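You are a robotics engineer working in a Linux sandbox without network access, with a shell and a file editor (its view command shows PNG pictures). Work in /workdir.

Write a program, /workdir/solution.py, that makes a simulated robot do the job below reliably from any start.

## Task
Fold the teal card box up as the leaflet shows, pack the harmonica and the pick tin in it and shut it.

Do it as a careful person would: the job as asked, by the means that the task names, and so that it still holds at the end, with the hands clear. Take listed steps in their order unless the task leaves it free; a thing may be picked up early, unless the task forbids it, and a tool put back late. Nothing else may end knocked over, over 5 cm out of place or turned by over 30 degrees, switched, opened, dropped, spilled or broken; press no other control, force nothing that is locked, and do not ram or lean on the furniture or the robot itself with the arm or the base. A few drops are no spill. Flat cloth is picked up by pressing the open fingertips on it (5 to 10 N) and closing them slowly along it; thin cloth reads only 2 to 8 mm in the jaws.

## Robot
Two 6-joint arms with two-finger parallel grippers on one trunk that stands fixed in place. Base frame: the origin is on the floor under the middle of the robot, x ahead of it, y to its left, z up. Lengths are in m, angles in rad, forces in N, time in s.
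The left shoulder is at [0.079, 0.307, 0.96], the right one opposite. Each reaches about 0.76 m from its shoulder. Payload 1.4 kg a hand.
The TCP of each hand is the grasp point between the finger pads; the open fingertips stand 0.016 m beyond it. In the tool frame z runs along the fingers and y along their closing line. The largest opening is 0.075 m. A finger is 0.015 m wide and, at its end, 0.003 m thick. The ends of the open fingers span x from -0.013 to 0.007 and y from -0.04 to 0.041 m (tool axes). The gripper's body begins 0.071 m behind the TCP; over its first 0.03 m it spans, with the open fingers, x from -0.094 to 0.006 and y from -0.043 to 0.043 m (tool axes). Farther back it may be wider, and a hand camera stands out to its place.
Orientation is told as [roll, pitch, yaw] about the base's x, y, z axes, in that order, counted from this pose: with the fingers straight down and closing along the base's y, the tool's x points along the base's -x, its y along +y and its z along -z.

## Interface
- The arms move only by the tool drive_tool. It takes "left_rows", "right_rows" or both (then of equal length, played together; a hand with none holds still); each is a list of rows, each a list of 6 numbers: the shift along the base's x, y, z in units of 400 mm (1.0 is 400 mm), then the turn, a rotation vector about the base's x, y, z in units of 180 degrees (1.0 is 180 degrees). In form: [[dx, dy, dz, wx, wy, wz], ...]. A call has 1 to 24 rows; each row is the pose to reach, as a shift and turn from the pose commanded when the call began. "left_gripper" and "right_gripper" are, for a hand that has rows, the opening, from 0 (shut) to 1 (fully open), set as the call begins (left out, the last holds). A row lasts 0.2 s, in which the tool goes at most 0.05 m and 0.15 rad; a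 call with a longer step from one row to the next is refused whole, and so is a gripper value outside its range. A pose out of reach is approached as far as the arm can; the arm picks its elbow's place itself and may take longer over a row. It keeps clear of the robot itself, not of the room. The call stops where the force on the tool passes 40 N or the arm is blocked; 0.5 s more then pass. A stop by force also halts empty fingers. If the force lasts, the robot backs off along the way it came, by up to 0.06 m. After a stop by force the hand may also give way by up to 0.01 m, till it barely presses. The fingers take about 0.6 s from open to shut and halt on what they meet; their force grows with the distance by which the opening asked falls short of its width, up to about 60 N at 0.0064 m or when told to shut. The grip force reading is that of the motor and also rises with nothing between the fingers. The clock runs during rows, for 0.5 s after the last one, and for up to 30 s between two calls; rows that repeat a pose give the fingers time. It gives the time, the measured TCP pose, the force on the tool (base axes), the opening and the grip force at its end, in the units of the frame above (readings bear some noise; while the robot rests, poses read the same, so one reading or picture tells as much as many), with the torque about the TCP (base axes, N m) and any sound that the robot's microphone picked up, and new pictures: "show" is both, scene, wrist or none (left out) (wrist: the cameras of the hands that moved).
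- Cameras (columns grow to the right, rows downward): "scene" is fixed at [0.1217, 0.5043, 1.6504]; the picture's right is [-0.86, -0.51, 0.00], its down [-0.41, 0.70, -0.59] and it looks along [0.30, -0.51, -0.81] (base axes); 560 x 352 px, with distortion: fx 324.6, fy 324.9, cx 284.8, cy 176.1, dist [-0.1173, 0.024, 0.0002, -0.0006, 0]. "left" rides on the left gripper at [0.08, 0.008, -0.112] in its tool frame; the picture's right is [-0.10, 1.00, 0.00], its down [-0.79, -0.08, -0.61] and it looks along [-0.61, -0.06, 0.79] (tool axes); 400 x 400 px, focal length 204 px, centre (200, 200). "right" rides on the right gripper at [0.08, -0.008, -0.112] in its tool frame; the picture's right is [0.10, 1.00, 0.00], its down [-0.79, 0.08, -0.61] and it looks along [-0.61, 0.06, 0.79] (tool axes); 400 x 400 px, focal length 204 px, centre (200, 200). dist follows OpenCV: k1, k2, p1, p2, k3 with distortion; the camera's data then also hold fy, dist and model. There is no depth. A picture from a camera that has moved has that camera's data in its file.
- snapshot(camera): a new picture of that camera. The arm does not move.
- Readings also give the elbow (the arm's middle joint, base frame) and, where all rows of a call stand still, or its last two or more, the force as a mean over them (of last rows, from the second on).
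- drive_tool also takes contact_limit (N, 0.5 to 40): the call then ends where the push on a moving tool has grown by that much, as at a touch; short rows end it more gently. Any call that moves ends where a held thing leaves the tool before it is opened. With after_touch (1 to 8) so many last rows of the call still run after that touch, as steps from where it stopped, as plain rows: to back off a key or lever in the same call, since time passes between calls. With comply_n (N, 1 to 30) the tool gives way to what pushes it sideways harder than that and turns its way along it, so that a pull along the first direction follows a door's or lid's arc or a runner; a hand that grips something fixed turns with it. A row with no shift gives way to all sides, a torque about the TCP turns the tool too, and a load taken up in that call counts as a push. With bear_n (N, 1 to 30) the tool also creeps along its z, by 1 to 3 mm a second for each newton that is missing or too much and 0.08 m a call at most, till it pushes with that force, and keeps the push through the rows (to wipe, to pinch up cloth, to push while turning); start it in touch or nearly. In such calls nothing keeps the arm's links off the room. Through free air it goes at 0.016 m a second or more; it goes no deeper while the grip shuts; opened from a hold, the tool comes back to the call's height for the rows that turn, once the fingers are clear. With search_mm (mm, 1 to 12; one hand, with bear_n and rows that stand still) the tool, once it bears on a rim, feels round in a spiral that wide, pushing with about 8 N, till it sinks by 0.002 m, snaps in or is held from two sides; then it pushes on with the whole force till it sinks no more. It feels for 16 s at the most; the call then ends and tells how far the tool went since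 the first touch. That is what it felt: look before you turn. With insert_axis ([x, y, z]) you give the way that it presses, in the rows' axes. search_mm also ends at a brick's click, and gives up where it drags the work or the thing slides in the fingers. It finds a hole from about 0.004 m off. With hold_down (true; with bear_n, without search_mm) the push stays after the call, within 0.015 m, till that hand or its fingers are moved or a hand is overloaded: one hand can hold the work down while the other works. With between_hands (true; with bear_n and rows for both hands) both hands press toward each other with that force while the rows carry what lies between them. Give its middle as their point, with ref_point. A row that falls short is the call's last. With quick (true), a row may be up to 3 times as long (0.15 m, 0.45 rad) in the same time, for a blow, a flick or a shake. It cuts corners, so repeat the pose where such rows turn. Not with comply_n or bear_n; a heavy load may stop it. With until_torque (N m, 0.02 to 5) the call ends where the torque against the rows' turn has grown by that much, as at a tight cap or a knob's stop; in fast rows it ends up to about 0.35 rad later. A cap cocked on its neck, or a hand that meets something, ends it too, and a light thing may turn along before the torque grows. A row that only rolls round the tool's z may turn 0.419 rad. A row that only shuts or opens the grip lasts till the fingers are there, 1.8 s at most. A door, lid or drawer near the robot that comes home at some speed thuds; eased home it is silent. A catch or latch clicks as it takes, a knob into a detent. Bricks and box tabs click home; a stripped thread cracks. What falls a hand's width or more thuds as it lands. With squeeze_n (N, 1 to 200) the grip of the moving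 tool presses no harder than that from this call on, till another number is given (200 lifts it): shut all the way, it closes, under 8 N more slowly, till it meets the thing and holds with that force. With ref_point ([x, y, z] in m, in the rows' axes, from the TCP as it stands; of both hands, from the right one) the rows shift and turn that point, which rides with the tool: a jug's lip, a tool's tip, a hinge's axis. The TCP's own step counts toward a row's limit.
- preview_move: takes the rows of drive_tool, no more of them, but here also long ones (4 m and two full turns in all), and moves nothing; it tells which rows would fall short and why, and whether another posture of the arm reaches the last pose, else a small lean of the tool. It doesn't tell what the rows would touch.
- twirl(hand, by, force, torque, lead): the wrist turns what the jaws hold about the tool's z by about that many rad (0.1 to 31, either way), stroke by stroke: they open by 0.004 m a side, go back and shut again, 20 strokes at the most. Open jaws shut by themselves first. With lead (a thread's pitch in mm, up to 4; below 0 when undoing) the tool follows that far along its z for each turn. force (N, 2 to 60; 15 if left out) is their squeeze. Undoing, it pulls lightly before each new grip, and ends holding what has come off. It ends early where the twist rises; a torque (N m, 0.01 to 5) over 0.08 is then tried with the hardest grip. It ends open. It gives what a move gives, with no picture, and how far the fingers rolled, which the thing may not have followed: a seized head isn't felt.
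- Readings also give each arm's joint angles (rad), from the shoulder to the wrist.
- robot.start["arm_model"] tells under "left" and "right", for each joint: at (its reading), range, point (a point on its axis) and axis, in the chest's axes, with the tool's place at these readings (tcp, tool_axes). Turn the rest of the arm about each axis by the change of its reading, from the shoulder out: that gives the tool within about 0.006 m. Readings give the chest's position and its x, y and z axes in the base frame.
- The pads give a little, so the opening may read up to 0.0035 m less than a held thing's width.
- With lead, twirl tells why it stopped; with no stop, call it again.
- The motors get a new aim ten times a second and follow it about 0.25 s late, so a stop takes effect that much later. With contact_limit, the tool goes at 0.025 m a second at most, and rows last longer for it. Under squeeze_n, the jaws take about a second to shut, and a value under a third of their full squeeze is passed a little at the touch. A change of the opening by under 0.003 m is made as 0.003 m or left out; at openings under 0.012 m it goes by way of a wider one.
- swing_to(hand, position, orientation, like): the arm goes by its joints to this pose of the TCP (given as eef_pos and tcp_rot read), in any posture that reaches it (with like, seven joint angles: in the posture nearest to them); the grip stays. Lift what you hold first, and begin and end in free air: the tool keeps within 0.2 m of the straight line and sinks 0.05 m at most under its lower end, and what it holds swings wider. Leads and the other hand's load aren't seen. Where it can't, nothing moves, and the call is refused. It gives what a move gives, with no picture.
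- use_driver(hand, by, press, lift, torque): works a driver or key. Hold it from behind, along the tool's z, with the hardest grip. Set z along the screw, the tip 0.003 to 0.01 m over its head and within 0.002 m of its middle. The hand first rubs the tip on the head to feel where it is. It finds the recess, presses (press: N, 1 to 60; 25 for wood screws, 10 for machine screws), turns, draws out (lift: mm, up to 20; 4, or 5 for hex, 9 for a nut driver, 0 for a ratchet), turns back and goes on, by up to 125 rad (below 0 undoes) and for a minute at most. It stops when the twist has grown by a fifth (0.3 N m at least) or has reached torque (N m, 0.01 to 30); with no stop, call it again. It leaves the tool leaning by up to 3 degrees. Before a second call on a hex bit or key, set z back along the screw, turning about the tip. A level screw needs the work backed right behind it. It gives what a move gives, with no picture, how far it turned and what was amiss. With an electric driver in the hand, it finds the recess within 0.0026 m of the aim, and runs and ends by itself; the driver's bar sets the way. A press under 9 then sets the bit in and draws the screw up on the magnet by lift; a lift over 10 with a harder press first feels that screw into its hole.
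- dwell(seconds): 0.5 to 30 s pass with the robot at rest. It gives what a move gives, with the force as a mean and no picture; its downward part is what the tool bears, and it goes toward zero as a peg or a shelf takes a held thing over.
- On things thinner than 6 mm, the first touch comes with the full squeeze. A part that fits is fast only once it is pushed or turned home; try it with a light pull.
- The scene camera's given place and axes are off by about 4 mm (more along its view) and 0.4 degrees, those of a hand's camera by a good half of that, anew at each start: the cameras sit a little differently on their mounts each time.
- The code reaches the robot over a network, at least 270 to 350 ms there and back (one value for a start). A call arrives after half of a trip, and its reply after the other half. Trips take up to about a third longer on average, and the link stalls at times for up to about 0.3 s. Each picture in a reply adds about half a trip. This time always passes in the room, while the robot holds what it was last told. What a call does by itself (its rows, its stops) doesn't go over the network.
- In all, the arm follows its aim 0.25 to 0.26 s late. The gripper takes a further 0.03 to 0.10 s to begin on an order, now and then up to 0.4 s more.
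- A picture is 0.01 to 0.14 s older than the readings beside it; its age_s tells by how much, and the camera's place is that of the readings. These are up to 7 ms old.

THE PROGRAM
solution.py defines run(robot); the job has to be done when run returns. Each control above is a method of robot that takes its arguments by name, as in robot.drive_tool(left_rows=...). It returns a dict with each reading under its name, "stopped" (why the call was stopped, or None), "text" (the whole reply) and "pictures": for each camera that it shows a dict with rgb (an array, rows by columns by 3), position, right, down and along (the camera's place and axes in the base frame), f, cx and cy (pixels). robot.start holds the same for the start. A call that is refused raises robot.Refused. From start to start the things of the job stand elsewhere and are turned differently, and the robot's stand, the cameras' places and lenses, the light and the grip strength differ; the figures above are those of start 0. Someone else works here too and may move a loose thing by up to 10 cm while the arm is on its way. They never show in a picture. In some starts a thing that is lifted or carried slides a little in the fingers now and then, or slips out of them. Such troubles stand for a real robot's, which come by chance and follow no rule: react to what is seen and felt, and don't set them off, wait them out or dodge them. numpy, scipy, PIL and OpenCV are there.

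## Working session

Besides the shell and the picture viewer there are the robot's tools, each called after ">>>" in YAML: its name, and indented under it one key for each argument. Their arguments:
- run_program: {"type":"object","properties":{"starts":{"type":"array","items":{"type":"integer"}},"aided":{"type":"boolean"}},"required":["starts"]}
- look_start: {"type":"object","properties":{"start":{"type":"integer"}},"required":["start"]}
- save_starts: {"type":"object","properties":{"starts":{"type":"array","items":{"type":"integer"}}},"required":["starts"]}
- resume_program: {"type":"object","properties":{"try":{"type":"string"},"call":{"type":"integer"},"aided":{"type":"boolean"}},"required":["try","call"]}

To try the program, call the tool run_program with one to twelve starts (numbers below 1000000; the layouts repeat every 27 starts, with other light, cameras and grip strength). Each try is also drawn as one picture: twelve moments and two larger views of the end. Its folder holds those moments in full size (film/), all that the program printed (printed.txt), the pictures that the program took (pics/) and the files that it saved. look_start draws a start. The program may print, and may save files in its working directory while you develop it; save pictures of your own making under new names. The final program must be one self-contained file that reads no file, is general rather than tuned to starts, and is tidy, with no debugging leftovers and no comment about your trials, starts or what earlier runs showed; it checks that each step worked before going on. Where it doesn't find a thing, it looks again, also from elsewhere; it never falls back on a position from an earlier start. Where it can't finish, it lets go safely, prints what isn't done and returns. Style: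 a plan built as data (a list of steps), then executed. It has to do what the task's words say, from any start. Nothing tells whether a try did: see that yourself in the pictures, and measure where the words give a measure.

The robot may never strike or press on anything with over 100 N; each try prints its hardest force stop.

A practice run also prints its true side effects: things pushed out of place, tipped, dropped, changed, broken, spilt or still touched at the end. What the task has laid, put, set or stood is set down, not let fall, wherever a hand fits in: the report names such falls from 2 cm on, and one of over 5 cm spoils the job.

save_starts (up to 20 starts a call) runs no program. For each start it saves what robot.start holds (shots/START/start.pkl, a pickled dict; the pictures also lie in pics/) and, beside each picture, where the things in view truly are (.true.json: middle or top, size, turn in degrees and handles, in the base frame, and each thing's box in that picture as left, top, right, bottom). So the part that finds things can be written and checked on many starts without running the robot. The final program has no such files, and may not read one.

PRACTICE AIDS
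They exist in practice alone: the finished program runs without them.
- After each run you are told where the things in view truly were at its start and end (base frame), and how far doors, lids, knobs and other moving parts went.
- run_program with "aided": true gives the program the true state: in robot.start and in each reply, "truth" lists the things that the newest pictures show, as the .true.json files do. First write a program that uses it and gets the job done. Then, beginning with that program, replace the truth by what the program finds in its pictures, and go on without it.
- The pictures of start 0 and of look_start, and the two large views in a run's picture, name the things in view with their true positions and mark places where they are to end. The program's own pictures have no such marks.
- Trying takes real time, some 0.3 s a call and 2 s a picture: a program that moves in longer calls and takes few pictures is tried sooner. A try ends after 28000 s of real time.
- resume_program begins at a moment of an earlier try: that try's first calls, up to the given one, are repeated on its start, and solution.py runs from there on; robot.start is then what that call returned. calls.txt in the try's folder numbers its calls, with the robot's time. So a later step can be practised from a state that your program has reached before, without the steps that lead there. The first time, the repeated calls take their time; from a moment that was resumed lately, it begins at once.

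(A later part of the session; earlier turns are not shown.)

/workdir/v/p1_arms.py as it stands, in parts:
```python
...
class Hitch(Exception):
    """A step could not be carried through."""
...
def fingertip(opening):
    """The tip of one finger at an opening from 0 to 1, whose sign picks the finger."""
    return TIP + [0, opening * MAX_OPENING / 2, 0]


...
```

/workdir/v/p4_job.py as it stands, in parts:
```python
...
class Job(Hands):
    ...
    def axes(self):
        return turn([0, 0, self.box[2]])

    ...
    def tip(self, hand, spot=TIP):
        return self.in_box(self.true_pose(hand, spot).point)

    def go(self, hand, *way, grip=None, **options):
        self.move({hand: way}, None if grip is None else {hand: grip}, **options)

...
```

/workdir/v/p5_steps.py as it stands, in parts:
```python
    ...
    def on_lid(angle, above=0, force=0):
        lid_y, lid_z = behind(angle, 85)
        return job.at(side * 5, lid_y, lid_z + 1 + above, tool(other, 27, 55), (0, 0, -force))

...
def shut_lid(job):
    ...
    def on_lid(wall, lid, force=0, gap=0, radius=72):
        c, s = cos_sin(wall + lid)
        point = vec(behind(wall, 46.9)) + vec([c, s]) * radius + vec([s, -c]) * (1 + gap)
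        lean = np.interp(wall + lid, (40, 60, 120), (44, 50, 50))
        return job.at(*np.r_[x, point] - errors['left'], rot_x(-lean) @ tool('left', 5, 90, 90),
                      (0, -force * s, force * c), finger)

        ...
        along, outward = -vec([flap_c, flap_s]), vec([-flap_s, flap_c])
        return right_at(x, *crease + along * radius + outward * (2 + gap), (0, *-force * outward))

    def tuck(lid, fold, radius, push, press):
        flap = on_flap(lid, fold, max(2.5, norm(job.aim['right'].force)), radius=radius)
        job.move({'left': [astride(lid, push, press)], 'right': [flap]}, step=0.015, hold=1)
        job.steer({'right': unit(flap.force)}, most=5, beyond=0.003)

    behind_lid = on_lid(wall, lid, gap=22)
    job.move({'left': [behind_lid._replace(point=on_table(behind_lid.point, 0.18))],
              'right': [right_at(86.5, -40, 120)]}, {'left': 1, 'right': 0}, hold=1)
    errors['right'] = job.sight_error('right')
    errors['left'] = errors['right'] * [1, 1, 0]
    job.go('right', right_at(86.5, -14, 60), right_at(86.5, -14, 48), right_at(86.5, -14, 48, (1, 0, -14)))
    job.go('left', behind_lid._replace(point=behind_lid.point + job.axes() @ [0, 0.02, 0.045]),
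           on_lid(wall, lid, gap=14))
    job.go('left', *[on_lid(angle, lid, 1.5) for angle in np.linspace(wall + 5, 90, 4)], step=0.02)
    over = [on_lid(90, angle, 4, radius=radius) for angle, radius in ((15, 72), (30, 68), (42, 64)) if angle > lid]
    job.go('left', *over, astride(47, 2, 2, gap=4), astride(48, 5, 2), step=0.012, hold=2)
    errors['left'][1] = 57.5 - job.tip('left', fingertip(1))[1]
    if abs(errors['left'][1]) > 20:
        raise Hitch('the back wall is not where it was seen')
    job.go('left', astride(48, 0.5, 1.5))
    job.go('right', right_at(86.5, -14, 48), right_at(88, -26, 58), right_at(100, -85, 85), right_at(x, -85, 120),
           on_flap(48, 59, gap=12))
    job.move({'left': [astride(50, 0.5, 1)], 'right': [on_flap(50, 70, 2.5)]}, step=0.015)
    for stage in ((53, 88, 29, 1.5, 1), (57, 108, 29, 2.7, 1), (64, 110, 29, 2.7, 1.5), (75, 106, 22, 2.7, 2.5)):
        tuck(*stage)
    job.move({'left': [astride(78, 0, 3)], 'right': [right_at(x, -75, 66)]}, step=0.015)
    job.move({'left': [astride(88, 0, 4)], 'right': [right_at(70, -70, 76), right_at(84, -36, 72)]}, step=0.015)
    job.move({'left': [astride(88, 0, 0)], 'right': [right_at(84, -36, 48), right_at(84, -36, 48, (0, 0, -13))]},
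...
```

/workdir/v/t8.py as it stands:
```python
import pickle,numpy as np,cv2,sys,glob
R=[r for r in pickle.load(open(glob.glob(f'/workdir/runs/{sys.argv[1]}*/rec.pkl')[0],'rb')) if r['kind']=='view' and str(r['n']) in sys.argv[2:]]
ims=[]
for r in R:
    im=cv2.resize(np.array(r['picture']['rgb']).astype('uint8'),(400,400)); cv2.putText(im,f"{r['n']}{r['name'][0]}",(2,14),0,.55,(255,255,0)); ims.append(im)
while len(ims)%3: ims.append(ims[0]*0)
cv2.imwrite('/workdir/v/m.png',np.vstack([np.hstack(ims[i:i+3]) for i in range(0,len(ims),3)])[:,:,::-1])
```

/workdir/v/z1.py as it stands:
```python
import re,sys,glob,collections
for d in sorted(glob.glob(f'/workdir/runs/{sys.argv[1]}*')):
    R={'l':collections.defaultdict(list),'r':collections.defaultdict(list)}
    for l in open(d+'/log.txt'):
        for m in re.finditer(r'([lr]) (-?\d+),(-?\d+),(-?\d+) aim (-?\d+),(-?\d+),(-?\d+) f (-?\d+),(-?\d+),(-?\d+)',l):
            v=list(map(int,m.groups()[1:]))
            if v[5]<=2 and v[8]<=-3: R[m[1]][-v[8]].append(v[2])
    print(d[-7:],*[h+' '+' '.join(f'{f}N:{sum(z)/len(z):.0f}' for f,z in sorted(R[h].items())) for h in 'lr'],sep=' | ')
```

```bash
cd /workdir; v/S 099; python3 v/z1.py 099; for d in runs/099*; do grep -A3 -E '^(calibrated|adjusted)' $d/log.txt | grep -v '^#' | cut -c1-170; done; awk '/^== .*pack the pick/{f=1} f' runs/099_start80/log.txt | grep -v '!!' | cut -c1-150 | head -100
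```

```text
## 099_start37 2 pack the harmonica;  wt: 38 88 89 87 86 
PRINT pack the harmonica: the fingers missed the harmonica
## 099_start69 2 lay the blank in place; 2 fold the right side up; 2 fold the left ears in;  wt: 53 89 90 89 88 
## 099_start77 3 lay the blank in place;  wt: 46 88 90 89 
## 099_start80 2 lay the blank in place; 2 fold the right side up; 3 pack the pick tin; 2 shut the lid;  wt: 27 85 90 89 88 
#82 148s l -149,-2,-1 aim -130,-0,0 f 4,0,-2 w38.0 |  stopped in row 5 (left hand): the force on the tool passed its limit at 40 N (the readings are from after the stop); the commanded pose is now the
PRINT pack the pick tin: stopped in row 6 (right hand): the held thing left the tool; the commanded pose is now the measured one
PRINT pack the pick tin: stopped in row 6 (right hand): the held thing left the tool; the commanded pose is now the measured one
start37 | l 5N:2 7N:-2 12N:4 14N:0 17N:0 18N:2 | r 5N:2 7N:-2 12N:1 14N:-1 17N:-1
start69 | l 5N:3 7N:-2 12N:-9 14N:-2 17N:-3 18N:-2 | r 5N:3 7N:-2 12N:-1 14N:-1 17N:-1
start77 | l 5N:4 7N:-2 12N:-6 14N:-2 17N:-3 18N:-1 | r 5N:2 7N:-2 12N:4 14N:-1 17N:0
start80 | l 5N:4 7N:-2 12N:-7 14N:-2 17N:-4 18N:-2 | r 5N:2 7N:-2 12N:7 14N:-1 17N:0
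calibrated 16 of 16 (368,50,291.9)  [46.2s]
   left [ 0.3 -1.9  2.7 -4.9 -0.4  4.3] [-1.  -1.3  0. ]
   right [-0.4 -0.3  0.4 -2.1  0.6  0.7] [ 2.4  1.  -2.2]
   err [ 9.3 -1.7 -0.1]
--
adjusted (371,49,291.8)  touch z [np.float64(-0.8), np.float64(-0.9)] errs [2.  1.8 1.9 2.  2.4 1.  0.5 1.7 1.2 1.8 2.1 1.2 0.7 1.1 0.9 1.9] [10.1s]
   left [ 0.3 -0.9  2.1 -5.3 -0.4  4.2] [-1.3 -1.4 -3. ]
   right [-0.7  0.2  0.  -2.2  0.6  0.6] [ 2.2  1.1 -3.8]
calibrated 16 of 16 (466,-68,293.9)  [45.8s]
   left [-0.9  2.  -0.6  4.9 -0.4  1.3] [-0.3 -0.3  0.4]
   right [ 0.5 -0.8  2.1  1.   1.7  0.7] [-0.2  3.5 -0.3]
   err [-16.5  -3.   -0.1]
--
adjusted (465,-68,294.1)  touch z [np.float64(-1.4), np.float64(-1.0)] errs [3.5 2.  1.3 1.5 1.7 1.8 1.8 1.5 1.3 2.1 1.1 2.4 0.7 1.3 2.3 1.9] [7.6s]
   left [-0.9  1.  -0.3  5.6 -0.4  1.5] [ 0.  -0.1  6.3]
   right [ 0.6 -1.   2.4  0.8  1.7  0.7] [-0.1  3.5 -0.7]
  !! {'left reach': '3@11/12 [ 0.5   0.87  0.72  1.09  1.24 -0.7 ]'}
calibrated 16 of 16 (452,-98,232.8)  [40.2s]
   left [-0.6  1.8 -1.5  2.5  0.4 -0.5] [-1.2 -2.1  1.2]
   right [ 1.6 -2.   2.8 -3.1  3.   5.6] [-3.9 -0.2  5.7]
   err [-4.1  3.   0.8]
--
adjusted (451,-97,232.9)  touch z [np.float64(-1.3), np.float64(-0.8)] errs [1.6 4.  0.7 2.4 0.8 1.7 1.2 0.8 1.5 1.3 2.5 2.4 1.8 1.4 2.2 1. ] [10.5s]
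   left [-0.6  1.  -1.1  2.9  0.4 -0.4] [-1.1 -1.9  5.4]
   right [ 1.8 -1.4  2.9 -3.9  3.   5.6] [-4.  -0.1  1.3]
  !! {'left reach': '4@11/12 [ 0.54  0.88  0.72  1.08  1.24 -0.61]'}
calibrated 14 of 16 (401,-77,249.6)  [39.7s]
   left [-0.4  3.2 -3.2  3.7  1.9 -2.3] [-1.8  0.7 -2.4]
   right [ 0.1 -2.8  3.4 -3.1 -1.7 -1. ] [-0.1  0.2  3.9]
   err [-4.6  0.7 -0.4]
--
adjusted (404,-72,250.3)  touch z [np.float64(-1.3), np.float64(-0.6)] errs [ 3.9  4.1 12.4  2.7  1.6  1.7  3.4  2.3  2.2  1.4  2.7  1.9  2.   0.9  2.9] [3.9s]
   left [-1.   2.1 -2.5  4.1  1.9 -2.2] [-1.5  1.1  2.4]
   right [ 0.7 -1.1  2.3 -3.6 -1.7 -1.2] [-0.7  0.5 -1.3]
== [270] pack the pick tin (real 996s)
#271 575s l -345,-29,177 aim -345,-29,180 f 0,0,0 w0.0 | 
#272 579s r 309,116,73 aim 305,118,75 f 0,0,0 w75.0 | 
   SPOT #273 pick tin 1.02 at 490,-304 0 true 482,-313,759 -58.0 tilt 0
#274 581s r 309,121,3 aim 304,122,4 f 0,0,0 w75.0 | 
#275 583s r 309,120,2 aim 304,122,4 f 0,0,0 w48.5 | 
#276 586s r 239,78,56 aim 45,-6,64 f 0,0,0 w0.0 |  stopped in row 6 (right hand): the held thing left the tool; the commanded pose is now the measured
PRINT pack the pick tin: stopped in row 6 (right hand): the held thing left the tool; the commanded pose is now the measured one
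#277 587s l -345,-30,176 aim -345,-30,176 f 0,0,0 w0.0 | r 240,77,58 aim 240,77,58 f 0,0,0 w0.0 | 
#278 589s l -345,-30,176 aim -345,-30,176 f 0,0,0 w26.0 | r 240,77,59 aim 240,77,58 f 0,0,0 w26.0 | 
#279 590s l -344,-30,176 aim -345,-30,176 f 0,0,0 w26.0 | r 240,77,129 aim 240,77,130 f 0,0,0 w26.0 | 
#280 594s l -91,65,180 aim -88,64,180 f 0,0,0 w0.0 | r 91,-0,179 aim 90,-1,180 f 0,0,0 w0.0 | 
   TRUE (361,-10,-89.0) rs=90 ls=89 rfe=90 rbe=86 lbe=85 wt=90 iw=89 bw=36 lf=58 rlw=93 llw=94  
   err (-3.0,5.5,0.5) lf+3 [1.4s] share 0.95
== [282] pack the pick tin (real 1028s)
#283 599s l -345,-28,181 aim -345,-29,180 f 0,0,0 w0.0 | 
#284 602s r 302,125,80 aim 303,124,75 f 0,0,0 w74.7 | 
   SPOT #285 pick tin 1.05 at 468,-282 0 true 462,-290,759 -62.0 tilt 0
#286 604s r 282,106,81 aim 280,103,75 f 0,0,0 w74.7 | 
   SPOT #287 pick tin 1.02 at 468,-279 0 true 462,-290,759 -62.0 tilt 0
#288 607s r 278,106,8 aim 277,103,4 f 0,0,0 w74.7 | 
#289 609s r 279,105,7 aim 277,103,4 f 0,0,0 w48.3 | 
#290 612s r 217,74,61 aim 45,-6,64 f 0,0,0 w0.0 |  stopped in row 6 (right hand): the held thing left the tool; the commanded pose is now the measured
PRINT pack the pick tin: stopped in row 6 (right hand): the held thing left the tool; the commanded pose is now the measured one
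#291 613s l -344,-28,181 aim -344,-28,181 f 0,0,0 w0.0 | r 217,76,68 aim 217,76,68 f 0,0,0 w0.0 | 
#292 614s l -344,-28,181 aim -344,-28,181 f 0,0,0 w26.0 | r 217,76,68 aim 217,76,68 f 0,0,0 w26.0 | 
#293 616s l -344,-28,181 aim -344,-28,181 f 0,0,0 w26.0 | r 215,77,127 aim 217,76,130 f 0,0,0 w26.0 | 
#294 620s l -90,62,179 aim -88,64,180 f 0,0,0 w0.0 | r 92,1,178 aim 90,-0,180 f 0,0,0 w0.0 | 
   TRUE (361,-10,-89.0) rs=90 ls=89 rfe=90 lfe=90 rbe=86 lbe=85 wt=90 iw=89 bw=36 lf=58 rlw=93 llw=94  
   err (-2.9,5.3,0.5) lf+3 [1.0s] share 0.96
== [296] pack the pick tin (real 1062s)
#297 624s l -343,-27,179 aim -346,-29,180 f 0,0,0 w0.0 | 
#298 628s r 276,103,80 aim 277,103,75 f 0,0,0 w75.0 | 
   SPOT #299 pick tin 0.99 at 452,-222 0 true 448,-231,759 -54.0 tilt 0
#300 630s r 218,91,77 aim 220,89,75 f 0,0,0 w75.0 | 
   SPOT #301 pick tin 1.05 at 453,-221 0 true 448,-231,759 -54.0 tilt 0
#302 633s r 218,91,9 aim 219,89,4 f 0,0,0 w75.0 | 
#303 635s r 218,91,8 aim 219,89,4 f 0,0,0 w48.3 | 
#304 638s r 44,-5,67 aim 45,-6,64 f 0,0,0 w48.3 | 
#305 640s r 44,-5,4 aim 45,-6,0 f 0,0,-2 w48.3 | 
#306 642s r 46,-6,2 aim 45,-6,0 f 0,0,-2 w57.2 | 
#307 644s r 45,-6,84 aim 43,-5,90 f 0,0,0 w57.2 | 
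   SPOT #308 pick tin 1.27 at 356,-49 0 true 354,-56,762 -14.0 tilt 0
#309 648s l -92,62,183 aim -88,64,180 f 0,0,0 w0.0 | r 89,1,178 aim 90,-0,180 f 0,0,0 w0.0 | 
   TRUE (361,-10,-89.0) rs=90 ls=89 rfe=90 rbe=86 lbe=85 fw=89 wt=90 iw=89 lf=58 rlw=93 llw=94  
   err (-2.3,4.6,0.4) lf+3 [0.8s] share 0.96
== [311] turn the box (real 1104s)
#312 652s r 332,-48,179 aim 334,-47,180 f 0,0,0 w0.0 | 
#313 655s l -17,-54,33 aim -20,-53,26 f 0,0,0 w34.0 | 
#314 657s l -18,-52,32 aim -20,-53,26 f 0,0,0 w8.7 | 
#315 661s l 64,4,32 aim 68,5,26 f 0,0,0 w8.7 | 
#316 662s l -21,-49,31 aim -20,-53,26 f 0,0,0 w8.7 | 
#317 664s l -20,-52,28 aim -20,-53,26 f 0,0,0 w33.8 | 
#318 665s l -21,-53,92 aim -20,-53,95 f 0,0,0 w33.8 | 
#319 667s l -21,-52,145 aim -20,-53,150 f 0,0,0 w33.8 | 
#320 670s l 60,89,181 aim 60,90,180 f 0,0,0 w0.0 | r -1,-93,182 aim 0,-90,180 f 0,0,0 w0.0 | 
   TRUE (385,-23,-1.0) rs=90 rfe=90 lfe=90 rbe=86 fw=89 wt=89 iw=90 bw=36 lf=58 rlw=93 llw=94  
   err (-0.2,7.0,0.3) [0.5s] share 0.84
== [322] shut the lid (real 1141s)
#323 675s l 48,168,177 aim 50,167,180 f 0,0,0 w74.7 | r 88,-40,122 aim 86,-40,120 f 0,0,0 w0.0 | 
   SIGHT 2,1,-1
#325 678s r 91,-20,45 aim 84,-15,49 f 1,0,-14 w0.0 | 
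#326 680s l 50,160,61 aim 48,161,58 f 0,0,0 w74.7 | 
#327 682s l 46,56,117 aim 48,54,119 f -0,-1,-0 w74.7 | 
#328 685s l 50,59,54 aim 48,56,35 f 0,-5,-2 w75.0 | 
#329 686s l 51,61,53 aim 48,59,35 f -0,-0,-2 w75.0 | 
#330 690s r 48,-55,121 aim 48,-53,122 f 0,0,0 w0.0 | 
#331 691s l 50,61,40 aim 48,59,35 f -0,-0,-1 w74.7 | r 47,-51,99 aim 48,-50,102 f -0,1,-2 w0.0 | 
#332 693s l 48,56,39 aim 48,59,35 f 0,-2,-1 w74.7 | r 47,-46,89 aim 48,-47,89 f 0,2,-2 w0.0 | 
#333 694s l 48,50,42 aim 48,59,35 f -0,-3,-1 w74.7 | r 46,-36,80 aim 48,-41,77 f 0,2,-1 w0.0 | 
#334 695s r 47,-38,79 aim 48,-41,77 f -0,1,-0 w0.0 | 
#335 697s l 48,49,44 aim 48,59,35 f -0,-3,-2 w74.7 | r 48,-36,71 aim 48,-42,65 f 0,2,-0 w0.0 | 
#336 698s r 48,-39,67 aim 48,-42,65 f 0,1,-0 w0.0 | 
#337 699s l 48,46,49 aim 48,59,35 f -0,-3,-2 w74.7 | r 47,-38,61 aim 48,-46,53 f -0,2,0 w0.0 | 
#338 701s r 48,-43,56 aim 48,-46,53 f -0,0,0 w0.0 | 
#339 702s l 47,57,47 aim 48,59,35 f 0,0,-3 w74.9 | r 46,-75,63 aim 48,-76,67 f 0,0,0 w0.0 | 
#340 704s l 47,58,52 aim 48,59,35 f 0,0,-4 w74.7 | r 80,-39,75 aim 82,-37,73 f 0,0,0 w0.0 | 
#341 707s l 48,56,54 aim 48,59,35 f 0,0,0 w74.7 | r 83,-39,44 aim 82,-37,49 f 0,0,-13 w0.0 | 
#342 709s r 81,-91,77 aim 82,-91,81 f 0,0,0 w0.0 | 
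#343 712s l 44,68,117 aim 48,69,119 f 0,0,0 w74.7 | 
#344 713s l 48,97,165 aim 48,96,170 f 0,0,0 w74.7 | r 82,-92,167 aim 82,-91,170 f 0,0,0 w0.0 | 
#345 717s l 58,92,178 aim 59,91,180 f 0,0,0 w0.0 | r 3,-90,179 aim 1,-90,180 f 0,0,0 w0.0 | 
   TRUE (384,-76,-1.0) rs=90 rfe=90 lfe=90 rbe=87 fw=89 wt=89 iw=90 bw=44 lf=58 rlw=93 llw=94  
   err (-0.1,6.6,0.1) rbe+4 bw-11 l+15 lf-3 [9.6s] share 0.81
== [347] shut the lid (real 1235s)
#348 730s l 48,159,177 aim 50,160,180 f 0,0,0 w75.0 | r 85,-41,122 aim 86,-40,120 f 0,0,0 w0.0 | 
   SIGHT 4,3,-2
#350 733s r 88,-21,44 aim 82,-17,50 f 1,0,-14 w0.0 | 
#351 735s l 47,151,71 aim 46,151,71 f 0,0,0 w75.0 | 
#352 738s l 44,37,119 aim 46,35,116 f 0,-1,-0 w74.9 | 
#353 740s l 40,56,36 aim 46,55,35 f 0,-5,-2 w75.0 | 
#354 741s l 40,58,36 aim 46,56,35 f -0,-0,-2 w75.0 | 
#355 745s r 47,-55,122 aim 46,-54,124 f 0,0,0 w0.0 | 
#356 746s l 43,55,37 aim 46,56,35 f -0,-0,-1 w75.0 | r 48,-51,101 aim 46,-51,103 f -0,1,-2 w0.0 | 
#357 748s l 43,56,38 aim 46,56,35 f -0,-2,-1 w75.0 | r 48,-48,92 aim 46,-48,90 f -0,2,-2 w0.0 | 
#358 749s l 44,53,40 aim 46,56,35 f -0,-3,-1 w75.0 | r 48,-43,82 aim 46,-42,78 f 0,2,-1 w0.0 | 
#359 750s r 48,-42,81 aim 46,-42,78 f 0,3,-1 w0.0 | 
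#360 751s l 44,54,40 aim 46,56,35 f -0,-3,-2 w75.0 | r 48,-43,71 aim 46,-44,66 f 0,3,-0 w0.0 | 
#361 753s l 43,54,38 aim 46,56,35 f -0,-3,-2 w75.0 | r 47,-47,57 aim 46,-47,54 f -0,3,0 w0.0 | 
#362 755s l 42,57,33 aim 46,56,35 f 0,0,-3 w75.0 | r 43,-78,65 aim 46,-78,68 f 0,0,0 w0.0 | 
```

```bash
cd /workdir; v/mk "resume='auto',spy=['shut the lid'],tries=1"
```

```text
(no output)
```

>>> resume_program:
  try: "099_start80"
  call: 322
  aided: true

```text
start 80: the program ran to its end; ended at 751 s after 67 calls; force stops 1, the hardest at 40 N; side effects: none; picture: runs/100_start80/film.png
truly, at the start (base frame, m): teal card box middle [0.406, -0.078, 0.751], turned -110.0 degrees; harmonica middle [0.462, 0.17, 0.76], turned 80.0 degrees; teal card box inside top [0.407, -0.079, 0.753], turned -110.0 degrees; pick tin middle [0.482, -0.313, 0.759], turned -58.0 degrees; red plug middle [0.562, -0.491, 0.757], turned 90.0 degrees; red plug middle [0.562, -0.533, 0.757], turned 90.0 degrees; green plug middle [0.562, -0.574, 0.757], turned 90.0 degrees; teal card box right side middle [0.368, -0.182, 0.751], turned to -0.0 degrees (shut 90.0, open 0.0); teal card box right front ear middle [0.291, -0.154, 0.751], turned to -0.0 degrees (shut 90.0, open 0.0); green plug middle [0.562, -0.616, 0.757], turned 90.0 degrees; teal card box right back ear middle [0.443, -0.209, 0.751], turned to 0.0 degrees (shut 90.0, open 0.0); teal card box left front ear middle [0.365, 0.053, 0.751], turned to -0.0 degrees (shut 90.0, open 0.0)
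truly, at the end (base frame, m): teal card box middle [0.38, -0.082, 0.751], turned -3.0 degrees; harmonica middle [0.36, -0.064, 0.763], turned -157.0 degrees; teal card box inside top [0.38, -0.08, 0.753], turned -3.0 degrees; pick tin middle [0.427, -0.09, 0.762], turned 73.0 degrees; teal card box lid flap middle [0.389, 0.081, 0.872], turned to 56.3 degrees (shut 90.0, open 0.0); teal card box right lid wing middle [0.469, 0.033, 0.832], turned to 90.0 degrees (shut 90.0, open 0.0); teal card box lid middle [0.387, 0.048, 0.818], turned to 4.1 degrees (shut 90.0, open 0.0); teal card box wall top middle [0.377, -0.135, 0.799], turned to 88.6 degrees (shut 90.0, open 0.0); teal card box inner wall middle [0.377, -0.131, 0.776], turned to 90.6 degrees (shut 90.0, open 0.0); teal card box front wall middle [0.377, -0.139, 0.775], turned to 89.4 degrees (shut 90.0, open 0.0); teal card box left lid wing middle [0.306, 0.042, 0.832], turned to 93.8 degrees (shut 90.0, open 0.0); teal card box right side middle [0.466, -0.087, 0.775], turned to 90.6 degrees (shut 90.0, open 0.0); teal card box right back ear middle [0.443, -0.03, 0.775], turned to 86.7 degrees (shut 90.0, open 0.0); teal card box left side middle [0.293, -0.077, 0.775], turned to 89.2 degrees (shut 90.0, open 0.0); teal card box back wall middle [0.384, -0.007, 0.767], turned to 40.1 degrees (shut 90.0, open 0.0); teal card box left back ear middle [0.323, -0.023, 0.775], turned to 85.1 degrees (shut 90.0, open 0.0)
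truly, parts that move: teal card box right side turns from 90 (shut) to 0 (open) degrees: -0 at the start, -0 to 141.1 on the way, 90.6 at the end; teal card box right front ear turns from 90 (shut) to 0 (open) degrees: -0 at the start, -13.7 to 147.7 on the way, 89.6 at the end; teal card box right back ear turns from 90 (shut) to 0 (open) degrees: 0 at the start, -13.7 to 151.2 on the way, 86.7 at the end; teal card box left front ear turns from 90 (shut) to 0 (open) degrees: -0 at the start, -22.4 to 149.4 on the way, 89.6 at the end; teal card box left side turns from 90 (shut) to 0 (open) degrees: -0 at the start, -0 to 144.2 on the way, 89.2 at the end; teal card box left back ear turns from 90 (shut) to 0 (open) degrees: 0 at the start, -22.4 to 149.9 on the way, 85.1 at the end; teal card box front wall turns from 90 (shut) to 0 (open) degrees: -0 at the start, -0 to 92.2 on the way, 89.4 at the end; teal card box inner wall turns from 90 (shut) to 0 (open) degrees: -0 at the start, -0 to 108.4 on the way, 90.6 at the end
FAILED shut the lid
```

```bash
cd /workdir; grep -v '!!' runs/100_start80/log.txt | cut -c1-130 | head -24; python3 v/t8.py 100 $(grep -E '^#' runs/100_start80/log.txt | sed -n 3,6p | sed 's/^#\([0-9]*\).*/\1/' | awk '{print $1+1}'); ls runs/100_start80/film
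```

```text
resume /workdir/runs/099_start80/state_322.pkl
== [322] shut the lid (real 0s)
#323 674s l 49,167,178 aim 50,167,180 f 0,0,0 w74.7 | r 87,-40,122 aim 86,-40,120 f 0,0,0 w0.0 | 
      spy (385,-23,-1.0)  
   SIGHT 3,1,-1
#327 678s r 91,-18,45 aim 84,-15,49 f 1,0,-14 w0.0 | 
      spy (385,-23,-1.0)  
#329 681s l 50,161,61 aim 47,161,58 f 0,0,0 w74.7 | 
      spy (385,-23,-1.0) bw=27 l=-2 
#331 684s l 46,56,120 aim 47,54,119 f -0,-1,-0 w74.7 | 
      spy (385,-23,-1.0) bw=52 
#333 687s l 50,60,54 aim 47,56,35 f 0,-5,-2 w75.0 | 
      spy (386,-24,-1.0) rbe=90 lbe=90 bw=91 l=-26 lf=65 2
#335 689s l 51,62,54 aim 47,60,35 f -0,-0,-2 w75.0 | 
      spy (386,-24,-1.0) rbe=90 lbe=90 bw=90 l=-26 lf=65 2
#337 693s r 47,-55,122 aim 47,-53,123 f 0,0,0 w0.0 | 
      spy (387,-48,-3.0) rbe=88 lbe=88 bw=67 l=-7 lf=70 
#339 694s l 49,61,40 aim 47,60,35 f -0,-0,-1 w74.7 | r 45,-52,100 aim 47,-50,102 f -0,1,-2 w0.0 | 
      spy (382,-63,-4.0) lbe=87 bw=62 l=-7 lf=77 
#342 697s l 48,57,40 aim 47,60,35 f 0,-2,-1 w74.7 | r 47,-45,90 aim 47,-47,89 f 0,2,-2 w0.0 | 
      spy (381,-68,-4.0) rbe=88 lbe=88 bw=63 l=-6 lf=78 
#345 699s l 47,51,40 aim 47,60,35 f -0,-3,-1 w74.7 | r 48,-36,81 aim 47,-41,77 f 0,2,-1 w0.0 | 
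      spy (378,-75,-4.0) rbe=88 lbe=88 bw=64 l=-6 lf=79 
#348 702s r 47,-39,78 aim 47,-41,77 f 0,1,-0 w0.0 | 
00_0s.png
01_21s.png
02_69s.png
03_106s.png
04_138s.png
05_174s.png
06_219s.png
07_281s.png
08_356s.png
09_493s.png
10_612s.png
11_751s.png
```

View /workdir/v/m.png

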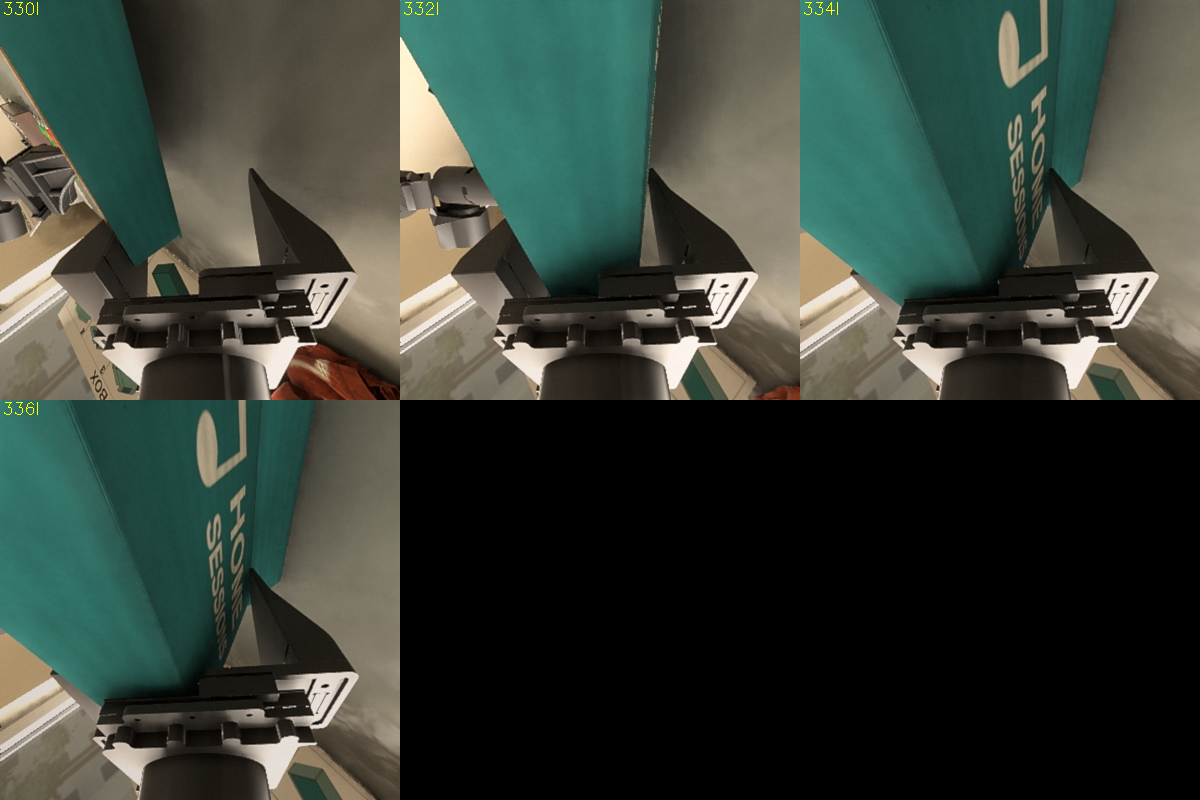

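```bash
cd /workdir; python3 - <<'E'
def sub(f,a,b):
    s=open(f).read(); assert s.count(a)==1,(f,a,s.count(a)); open(f,'w').write(s.replace(a,b))
f='v/p5_steps.py'
sub(f,"behind_lid = on_lid(wall, lid, gap=22)","behind_lid = on_lid(wall, lid, gap=22, radius=120)")
sub(f,'''    job.go('left', behind_lid._replace(point=behind_lid.point + job.axes() @ [0, 0.02, 0.045]),
           on_lid(wall, lid, gap=14))
''','''    job.go('left', behind_lid, on_lid(wall, lid, gap=14))
''')
sub(f,'''    errors['left'][1] = 57.5 - job.tip('left', fingertip(1))[1]
    if abs(errors['left'][1]) > 20:
        raise Hitch('the back wall is not where it was seen')
''','''    _, y, z = job.tip('left', fingertip(1))
    if abs(57.5 - y) > 20 or z > 48:
        raise Hitch('the finger has not come to rest on the back wall')
    errors['left'][1] = 57.5 - y
''')
E
grep -h -E 'f 0,-5,-2 w7' runs/09[89]*/log.txt | cut -c1-60; v/mk "resume='auto',spy=['shut the lid'],tries=1"
```

```text
#283 590s l 43,51,38 aim 50,56,35 f 0,-5,-2 w75.0 | 
#282 603s l 45,48,38 aim 49,50,35 f 0,-5,-2 w75.0 | 
#310 647s l 43,52,38 aim 47,51,35 f 0,-5,-2 w75.0 | 
#304 662s l 43,52,36 aim 48,58,35 f 0,-5,-2 w75.0 | 
#314 668s l 45,53,37 aim 49,55,35 f 0,-5,-2 w75.0 | 
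#295 648s l 47,53,36 aim 50,56,35 f 0,-5,-2 w74.7 | 
#328 685s l 50,59,54 aim 48,56,35 f 0,-5,-2 w75.0 | 
#353 740s l 40,56,36 aim 46,55,35 f 0,-5,-2 w75.0 | 
```

>>> resume_program:
  try: "099_start80"
  call: 322
  aided: true

```text
start 80: the program ran to its end; ended at 732 s after 56 calls; force stops 0; side effects: none; picture: runs/101_start80/film.png
truly, at the start (base frame, m): teal card box middle [0.406, -0.078, 0.751], turned -110.0 degrees; harmonica middle [0.462, 0.17, 0.76], turned 80.0 degrees; teal card box inside top [0.407, -0.079, 0.753], turned -110.0 degrees; pick tin middle [0.482, -0.313, 0.759], turned -58.0 degrees; red plug middle [0.562, -0.491, 0.757], turned 90.0 degrees; red plug middle [0.562, -0.533, 0.757], turned 90.0 degrees; green plug middle [0.562, -0.574, 0.757], turned 90.0 degrees; teal card box right side middle [0.368, -0.182, 0.751], turned to -0.0 degrees (shut 90.0, open 0.0); teal card box right front ear middle [0.291, -0.154, 0.751], turned to -0.0 degrees (shut 90.0, open 0.0); green plug middle [0.562, -0.616, 0.757], turned 90.0 degrees; teal card box right back ear middle [0.443, -0.209, 0.751], turned to 0.0 degrees (shut 90.0, open 0.0); teal card box left front ear middle [0.365, 0.053, 0.751], turned to -0.0 degrees (shut 90.0, open 0.0)
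truly, at the end (base frame, m): teal card box inside top [0.385, -0.029, 0.753], turned 0.0 degrees; teal card box wall top middle [0.386, -0.084, 0.799], turned to 88.6 degrees (shut 90.0, open 0.0); teal card box front wall middle [0.386, -0.088, 0.775], turned to 89.4 degrees (shut 90.0, open 0.0); teal card box inner wall middle [0.386, -0.08, 0.776], turned to 90.6 degrees (shut 90.0, open 0.0); teal card box lid flap middle [0.386, -0.076, 0.775], turned to 84.6 degrees (shut 90.0, open 0.0); teal card box lid middle [0.385, -0.024, 0.796], turned to 95.0 degrees (shut 90.0, open 0.0); teal card box back wall middle [0.385, 0.027, 0.775], turned to 87.5 degrees (shut 90.0, open 0.0); teal card box right side middle [0.472, -0.03, 0.775], turned to 90.5 degrees (shut 90.0, open 0.0); teal card box left side middle [0.299, -0.031, 0.775], turned to 89.7 degrees (shut 90.0, open 0.0); orange t-shirt middle [0.685, 0.319, 0.784], its own corners (two of the hem, then the upper outer ends) [[0.764, 0.323, 0.751], [0.694, 0.311, 0.751], [0.631, 0.414, 0.751], [0.738, 0.257, 0.751]], the middle of its top edge [0.604, 0.331, 0.76], 17% lying open; box leaflet middle [0.815, 0.022, 0.883], turned -89.0 degrees
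truly, parts that move: teal card box right side turns from 90 (shut) to 0 (open) degrees: -0 at the start, -0 to 90.5 on the way, 90.5 at the end; teal card box right front ear turns from 90 (shut) to 0 (open) degrees: -0 at the start, -0 to -0 on the way, -0 at the end; teal card box right back ear turns from 90 (shut) to 0 (open) degrees: 0 at the start, 0 to 90.1 on the way, 89.4 at the end; teal card box left front ear turns from 90 (shut) to 0 (open) degrees: -0 at the start, -0 to -0 on the way, -0 at the end; teal card box right lid wing turns from 90 (shut) to 0 (open) degrees: 93 at the start, 93 to 93 on the way, 93 at the end; teal card box lid flap turns from 90 (shut) to 0 (open) degrees: 57.9 at the start, 57.8 to 108.6 on the way, 84.6 at the end; teal card box lid turns from 90 (shut) to 0 (open) degrees: 0.2 at the start, 0.2 to 95.1 on the way, 95 at the end; teal card box wall top turns from 90 (shut) to 0 (open) degrees: 88.6 at the start, 88.6 to 88.6 on the way, 88.6 at the end
ALL DONE
```

```bash
cd /workdir; v/mk "resume='auto'"
```

```text
(no output)
```

>>> run_program:
  starts: [108,110,112,117,121,122,126,129,132,114,119,116]
  aided: false

```text
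start 108: the program ran to its end; ended at 694 s after 323 calls; force stops 0; side effects: none; picture: runs/102_start108/film.png
truly, at the start (base frame, m): teal card box middle [0.449, -0.129, 0.751], turned -131.0 degrees; harmonica middle [0.522, 0.126, 0.76], turned -89.0 degrees; teal card box inside top [0.451, -0.13, 0.753], turned -131.0 degrees; pick tin middle [0.477, -0.379, 0.759], turned -96.0 degrees; teal card box right back ear middle [0.438, -0.264, 0.751], turned to 0.0 degrees (shut 90.0, open 0.0); teal card box right side middle [0.377, -0.212, 0.751], turned to -0.0 degrees (shut 90.0, open 0.0); teal card box right lid wing middle [0.504, -0.307, 0.751], turned to 0.0 degrees (shut 90.0, open 0.0); teal card box right front ear middle [0.315, -0.158, 0.751], turned to -0.0 degrees (shut 90.0, open 0.0)
truly, at the end (base frame, m): teal card box inside top [0.38, -0.025, 0.753], turned -1.0 degrees; teal card box wall top middle [0.379, -0.08, 0.799], turned to 86.6 degrees (shut 90.0, open 0.0); teal card box front wall middle [0.379, -0.084, 0.775], turned to 89.4 degrees (shut 90.0, open 0.0); teal card box lid flap middle [0.379, -0.072, 0.777], turned to 85.9 degrees (shut 90.0, open 0.0); teal card box inner wall middle [0.379, -0.077, 0.776], turned to 92.5 degrees (shut 90.0, open 0.0); teal card box lid middle [0.38, -0.02, 0.797], turned to 93.8 degrees (shut 90.0, open 0.0); teal card box back wall middle [0.381, 0.031, 0.775], turned to 87.4 degrees (shut 90.0, open 0.0); teal card box right side middle [0.467, -0.029, 0.775], turned to 89.4 degrees (shut 90.0, open 0.0); teal card box left side middle [0.293, -0.025, 0.775], turned to 89.4 degrees (shut 90.0, open 0.0); orange t-shirt middle [0.735, 0.269, 0.784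], its own corners (two of the hem, then the upper outer ends) [[0.814, 0.273, 0.751], [0.744, 0.261, 0.751], [0.681, 0.364, 0.751], [0.788, 0.207, 0.751]], the middle of its top edge [0.654, 0.281, 0.76], 17% lying open; box leaflet middle [0.844, -0.051, 0.883], turned -92.0 degrees
truly, parts that move: teal card box right back ear turns from 90 (shut) to 0 (open) degrees: 0 at the start, -25.3 to 150.2 on the way, 89.4 at the end; teal card box right side turns from 90 (shut) to 0 (open) degrees: -0 at the start, -0.1 to 145.3 on the way, 89.4 at the end; teal card box right lid wing turns from 90 (shut) to 0 (open) degrees: 0 at the start, 0 to 172 on the way, 93.3 at the end; teal card box right front ear turns from 90 (shut) to 0 (open) degrees: -0 at the start, -25.3 to 148.8 on the way, 89.6 at the end; teal card box left front ear turns from 90 (shut) to 0 (open) degrees: -0 at the start, -26.2 to 148.8 on the way, 89.6 at the end; teal card box inner wall turns from 90 (shut) to 0 (open) degrees: -0 at the start, -0 to 108.6 on the way, 92.5 at the end; teal card box wall top turns from 90 (shut) to 0 (open) degrees: -0 at the start, -0 to 94 on the way, 86.6 at the end; teal card box left side turns from 90 (shut) to 0 (open) degrees: -0 at the start, -0.1 to 145.6 on the way, 89.4 at the end
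ALL DONE

start 110: the program ran to its end; ended at 690 s after 328 calls; force stops 0; side effects: none; picture: runs/102_start110/film.png
truly, at the start (base frame, m): teal card box middle [0.443, -0.044, 0.751], turned -142.0 degrees; harmonica middle [0.459, 0.218, 0.76], turned 85.0 degrees; teal card box inside top [0.444, -0.046, 0.753], turned -142.0 degrees; pick tin middle [0.456, -0.331, 0.759], turned -96.0 degrees; teal card box right back ear middle [0.405, -0.175, 0.751], turned to 0.0 degrees (shut 90.0, open 0.0); teal card box inner wall middle [0.361, 0.061, 0.751], turned to -0.0 degrees (shut 90.0, open 0.0); teal card box right side middle [0.356, -0.112, 0.751], turned to -0.0 degrees (shut 90.0, open 0.0); teal card box right front ear middle [0.305, -0.046, 0.751], turned to -0.0 degrees (shut 90.0, open 0.0); teal card box wall top middle [0.377, 0.04, 0.751], turned to -0.0 degrees (shut 90.0, open 0.0); teal card box right lid wing middle [0.461, -0.23, 0.751], turned to 0.0 degrees (shut 90.0, open 0.0); teal card box front wall middle [0.394, 0.019, 0.751], turned to -0.0 degrees (shut 90.0, open 0.0); teal card box back wall middle [0.492, -0.108, 0.751], turned to -0.0 degrees (shut 90.0, open 0.0); teal card box lid middle [0.538, -0.167, 0.751], turned to -0.0 degrees (shut 90.0, open 0.0); teal card box left front ear middle [0.479, 0.088, 0.751], turned to -0.0 degrees (shut 90.0, open 0.0); teal card box lid flap middle [0.581, -0.223, 0.751], turned to 0.0 degrees (shut 90.0, open 0.0); teal card box left side middle [0.53, 0.023, 0.751], turned to -0.0 degrees (shut 90.0, open 0.0)
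truly, at the end (base frame, m): teal card box wall top middle [0.387, -0.076, 0.799], turned to 87.7 degrees (shut 90.0, open 0.0); teal card box front wall middle [0.387, -0.079, 0.775], turned to 89.4 degrees (shut 90.0, open 0.0); teal card box lid flap middle [0.387, -0.068, 0.777], turned to 85.8 degrees (shut 90.0, open 0.0); teal card box inner wall middle [0.387, -0.072, 0.776], turned to 91.4 degrees (shut 90.0, open 0.0); teal card box lid middle [0.388, -0.016, 0.797], turned to 93.8 degrees (shut 90.0, open 0.0); teal card box back wall middle [0.389, 0.035, 0.775], turned to 87.4 degrees (shut 90.0, open 0.0); teal card box right side middle [0.475, -0.024, 0.775], turned to 89.5 degrees (shut 90.0, open 0.0); teal card box left side middle [0.301, -0.021, 0.775], turned to 89.5 degrees (shut 90.0, open 0.0); orange t-shirt middle [0.685, 0.319, 0.784], its own corners (two of the hem, then the upper outer ends) [[0.764, 0.323, 0.751], [0.694, 0.311, 0.751], [0.631, 0.414, 0.751], [0.738, 0.257, 0.751]], the middle of its top edge [0.604, 0.331, 0.76], 17% lying open; box leaflet middle [0.807, -0.211, 0.883], turned -97.0 degrees
truly, parts that move: teal card box right back ear turns from 90 (shut) to 0 (open) degrees: 0 at the start, -20.7 to 150.4 on the way, 89.4 at the end; teal card box inner wall turns from 90 (shut) to 0 (open) degrees: -0 at the start, -0 to 103.9 on the way, 91.4 at the end; teal card box right side turns from 90 (shut) to 0 (open) degrees: -0 at the start, -0.1 to 143.6 on the way, 89.5 at the end; teal card box right front ear turns from 90 (shut) to 0 (open) degrees: -0 at the start, -20.8 to 146.2 on the way, 89.6 at the end; teal card box wall top turns from 90 (shut) to 0 (open) degrees: -0 at the start, -0 to 96.4 on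 the way, 87.7 at the end; teal card box right lid wing turns from 90 (shut) to 0 (open) degrees: 0 at the start, 0 to 172 on the way, 93.9 at the end; teal card box front wall turns from 90 (shut) to 0 (open) degrees: -0 at the start, -0 to 91.3 on the way, 89.4 at the end; teal card box back wall turns from 90 (shut) to 0 (open) degrees: -0 at the start, -0.2 to 90.5 on the way, 87.4 at the end
ALL DONE

start 112: the program ran to its end; ended at 669 s after 311 calls; force stops 0; side effects: none; picture: runs/102_start112/film.png
truly, at the start (base frame, m): teal card box middle [0.408, -0.1, 0.751], turned -115.0 degrees; harmonica middle [0.434, 0.149, 0.76], turned -122.0 degrees; teal card box inside top [0.41, -0.1, 0.753], turned -115.0 degrees; pick tin middle [0.441, -0.326, 0.759], turned -82.0 degrees; green plug middle [0.562, -0.574, 0.757], turned 90.0 degrees; red plug middle [0.562, -0.533, 0.757], turned 90.0 degrees; green plug middle [0.562, -0.616, 0.757], turned 90.0 degrees; red plug middle [0.562, -0.491, 0.757], turned 90.0 degrees; patch synthesizer middle [0.602, -0.78, 0.779], turned -90.0 degrees; synthesizer tune knob middle [0.658, -0.696, 0.814], turned to 135.0 degrees (shut 0.0, open 270.0); teal card box right back ear middle [0.435, -0.233, 0.751], turned to 0.0 degrees (shut 90.0, open 0.0); teal card box right side middle [0.362, -0.2, 0.751], turned to -0.0 degrees (shut 90.0, open 0.0); orange t-shirt middle [0.685, 0.319, 0.784], its own corners (two of the hem, then the upper outer ends) [[0.764, 0.323, 0.751], [0.694, 0.311, 0.751], [0.631, 0.414, 0.751], [0.738, 0.257, 0.751]], the middle of its top edge [0.604, 0.331, 0.76], 17% lying open; teal card box left front ear middle [0.379, 0.035, 0.751], turned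 to -0.0 degrees (shut 90.0, open 0.0); teal card box right lid wing middle [0.51, -0.256, 0.751], turned to 0.0 degrees (shut 90.0, open 0.0)
truly, at the end (base frame, m): teal card box wall top middle [0.389, -0.072, 0.799], turned to 87.5 degrees (shut 90.0, open 0.0); teal card box front wall middle [0.389, -0.075, 0.775], turned to 89.4 degrees (shut 90.0, open 0.0); teal card box lid flap middle [0.389, -0.063, 0.777], turned to 85.7 degrees (shut 90.0, open 0.0); teal card box inner wall middle [0.389, -0.068, 0.776], turned to 91.7 degrees (shut 90.0, open 0.0); teal card box lid middle [0.39, -0.011, 0.797], turned to 93.9 degrees (shut 90.0, open 0.0); teal card box back wall middle [0.391, 0.039, 0.775], turned to 87.4 degrees (shut 90.0, open 0.0); teal card box right side middle [0.477, -0.019, 0.775], turned to 89.5 degrees (shut 90.0, open 0.0); teal card box left side middle [0.303, -0.017, 0.775], turned to 89.5 degrees (shut 90.0, open 0.0); orange t-shirt middle [0.685, 0.319, 0.784], its own corners (two of the hem, then the upper outer ends) [[0.764, 0.323, 0.751], [0.694, 0.311, 0.751], [0.631, 0.414, 0.751], [0.738, 0.257, 0.751]], the middle of its top edge [0.604, 0.331, 0.76], 17% lying open; box leaflet middle [0.786, -0.051, 0.883], turned -94.0 degrees
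truly, parts that move: synthesizer tune knob turns from 0 (shut) to 270 (open) degrees: 135 at the start, 135 to 135 on the way, 135 at the end; teal card box right back ear turns from 90 (shut) to 0 (open) degrees: 0 at the start, -22.1 to 150 on the way, 89.4 at the end; teal card box right side turns from 90 (shut) to 0 (open) degrees: -0 at the start, -0.1 to 144.1 on the way, 89.5 at the end; teal card box left front ear turns from 90 (shut) to 0 (open) degrees: -0 at the start, -17.6 to 149.1 on the way, 89.6 at the end; teal card box right lid wing turns from 90 (shut) to 0 (open) degrees: 0 at the start, 0 to 172 on the way, 93.4 at the end; teal card box left side turns from 90 (shut) to 0 (open) degrees: -0 at the start, -0 to 142.5 on the way, 89.5 at the end; teal card box left back ear turns from 90 (shut) to 0 (open) degrees: 0 at the start, -17.6 to 149.8 on the way, 89.4 at the end; teal card box inner wall turns from 90 (shut) to 0 (open) degrees: -0 at the start, -0 to 107.2 on the way, 91.7 at the end
ALL DONE

start 117: the program ran to its end; ended at 684 s after 315 calls; force stops 0; side effects: none; picture: runs/102_start117/film.png
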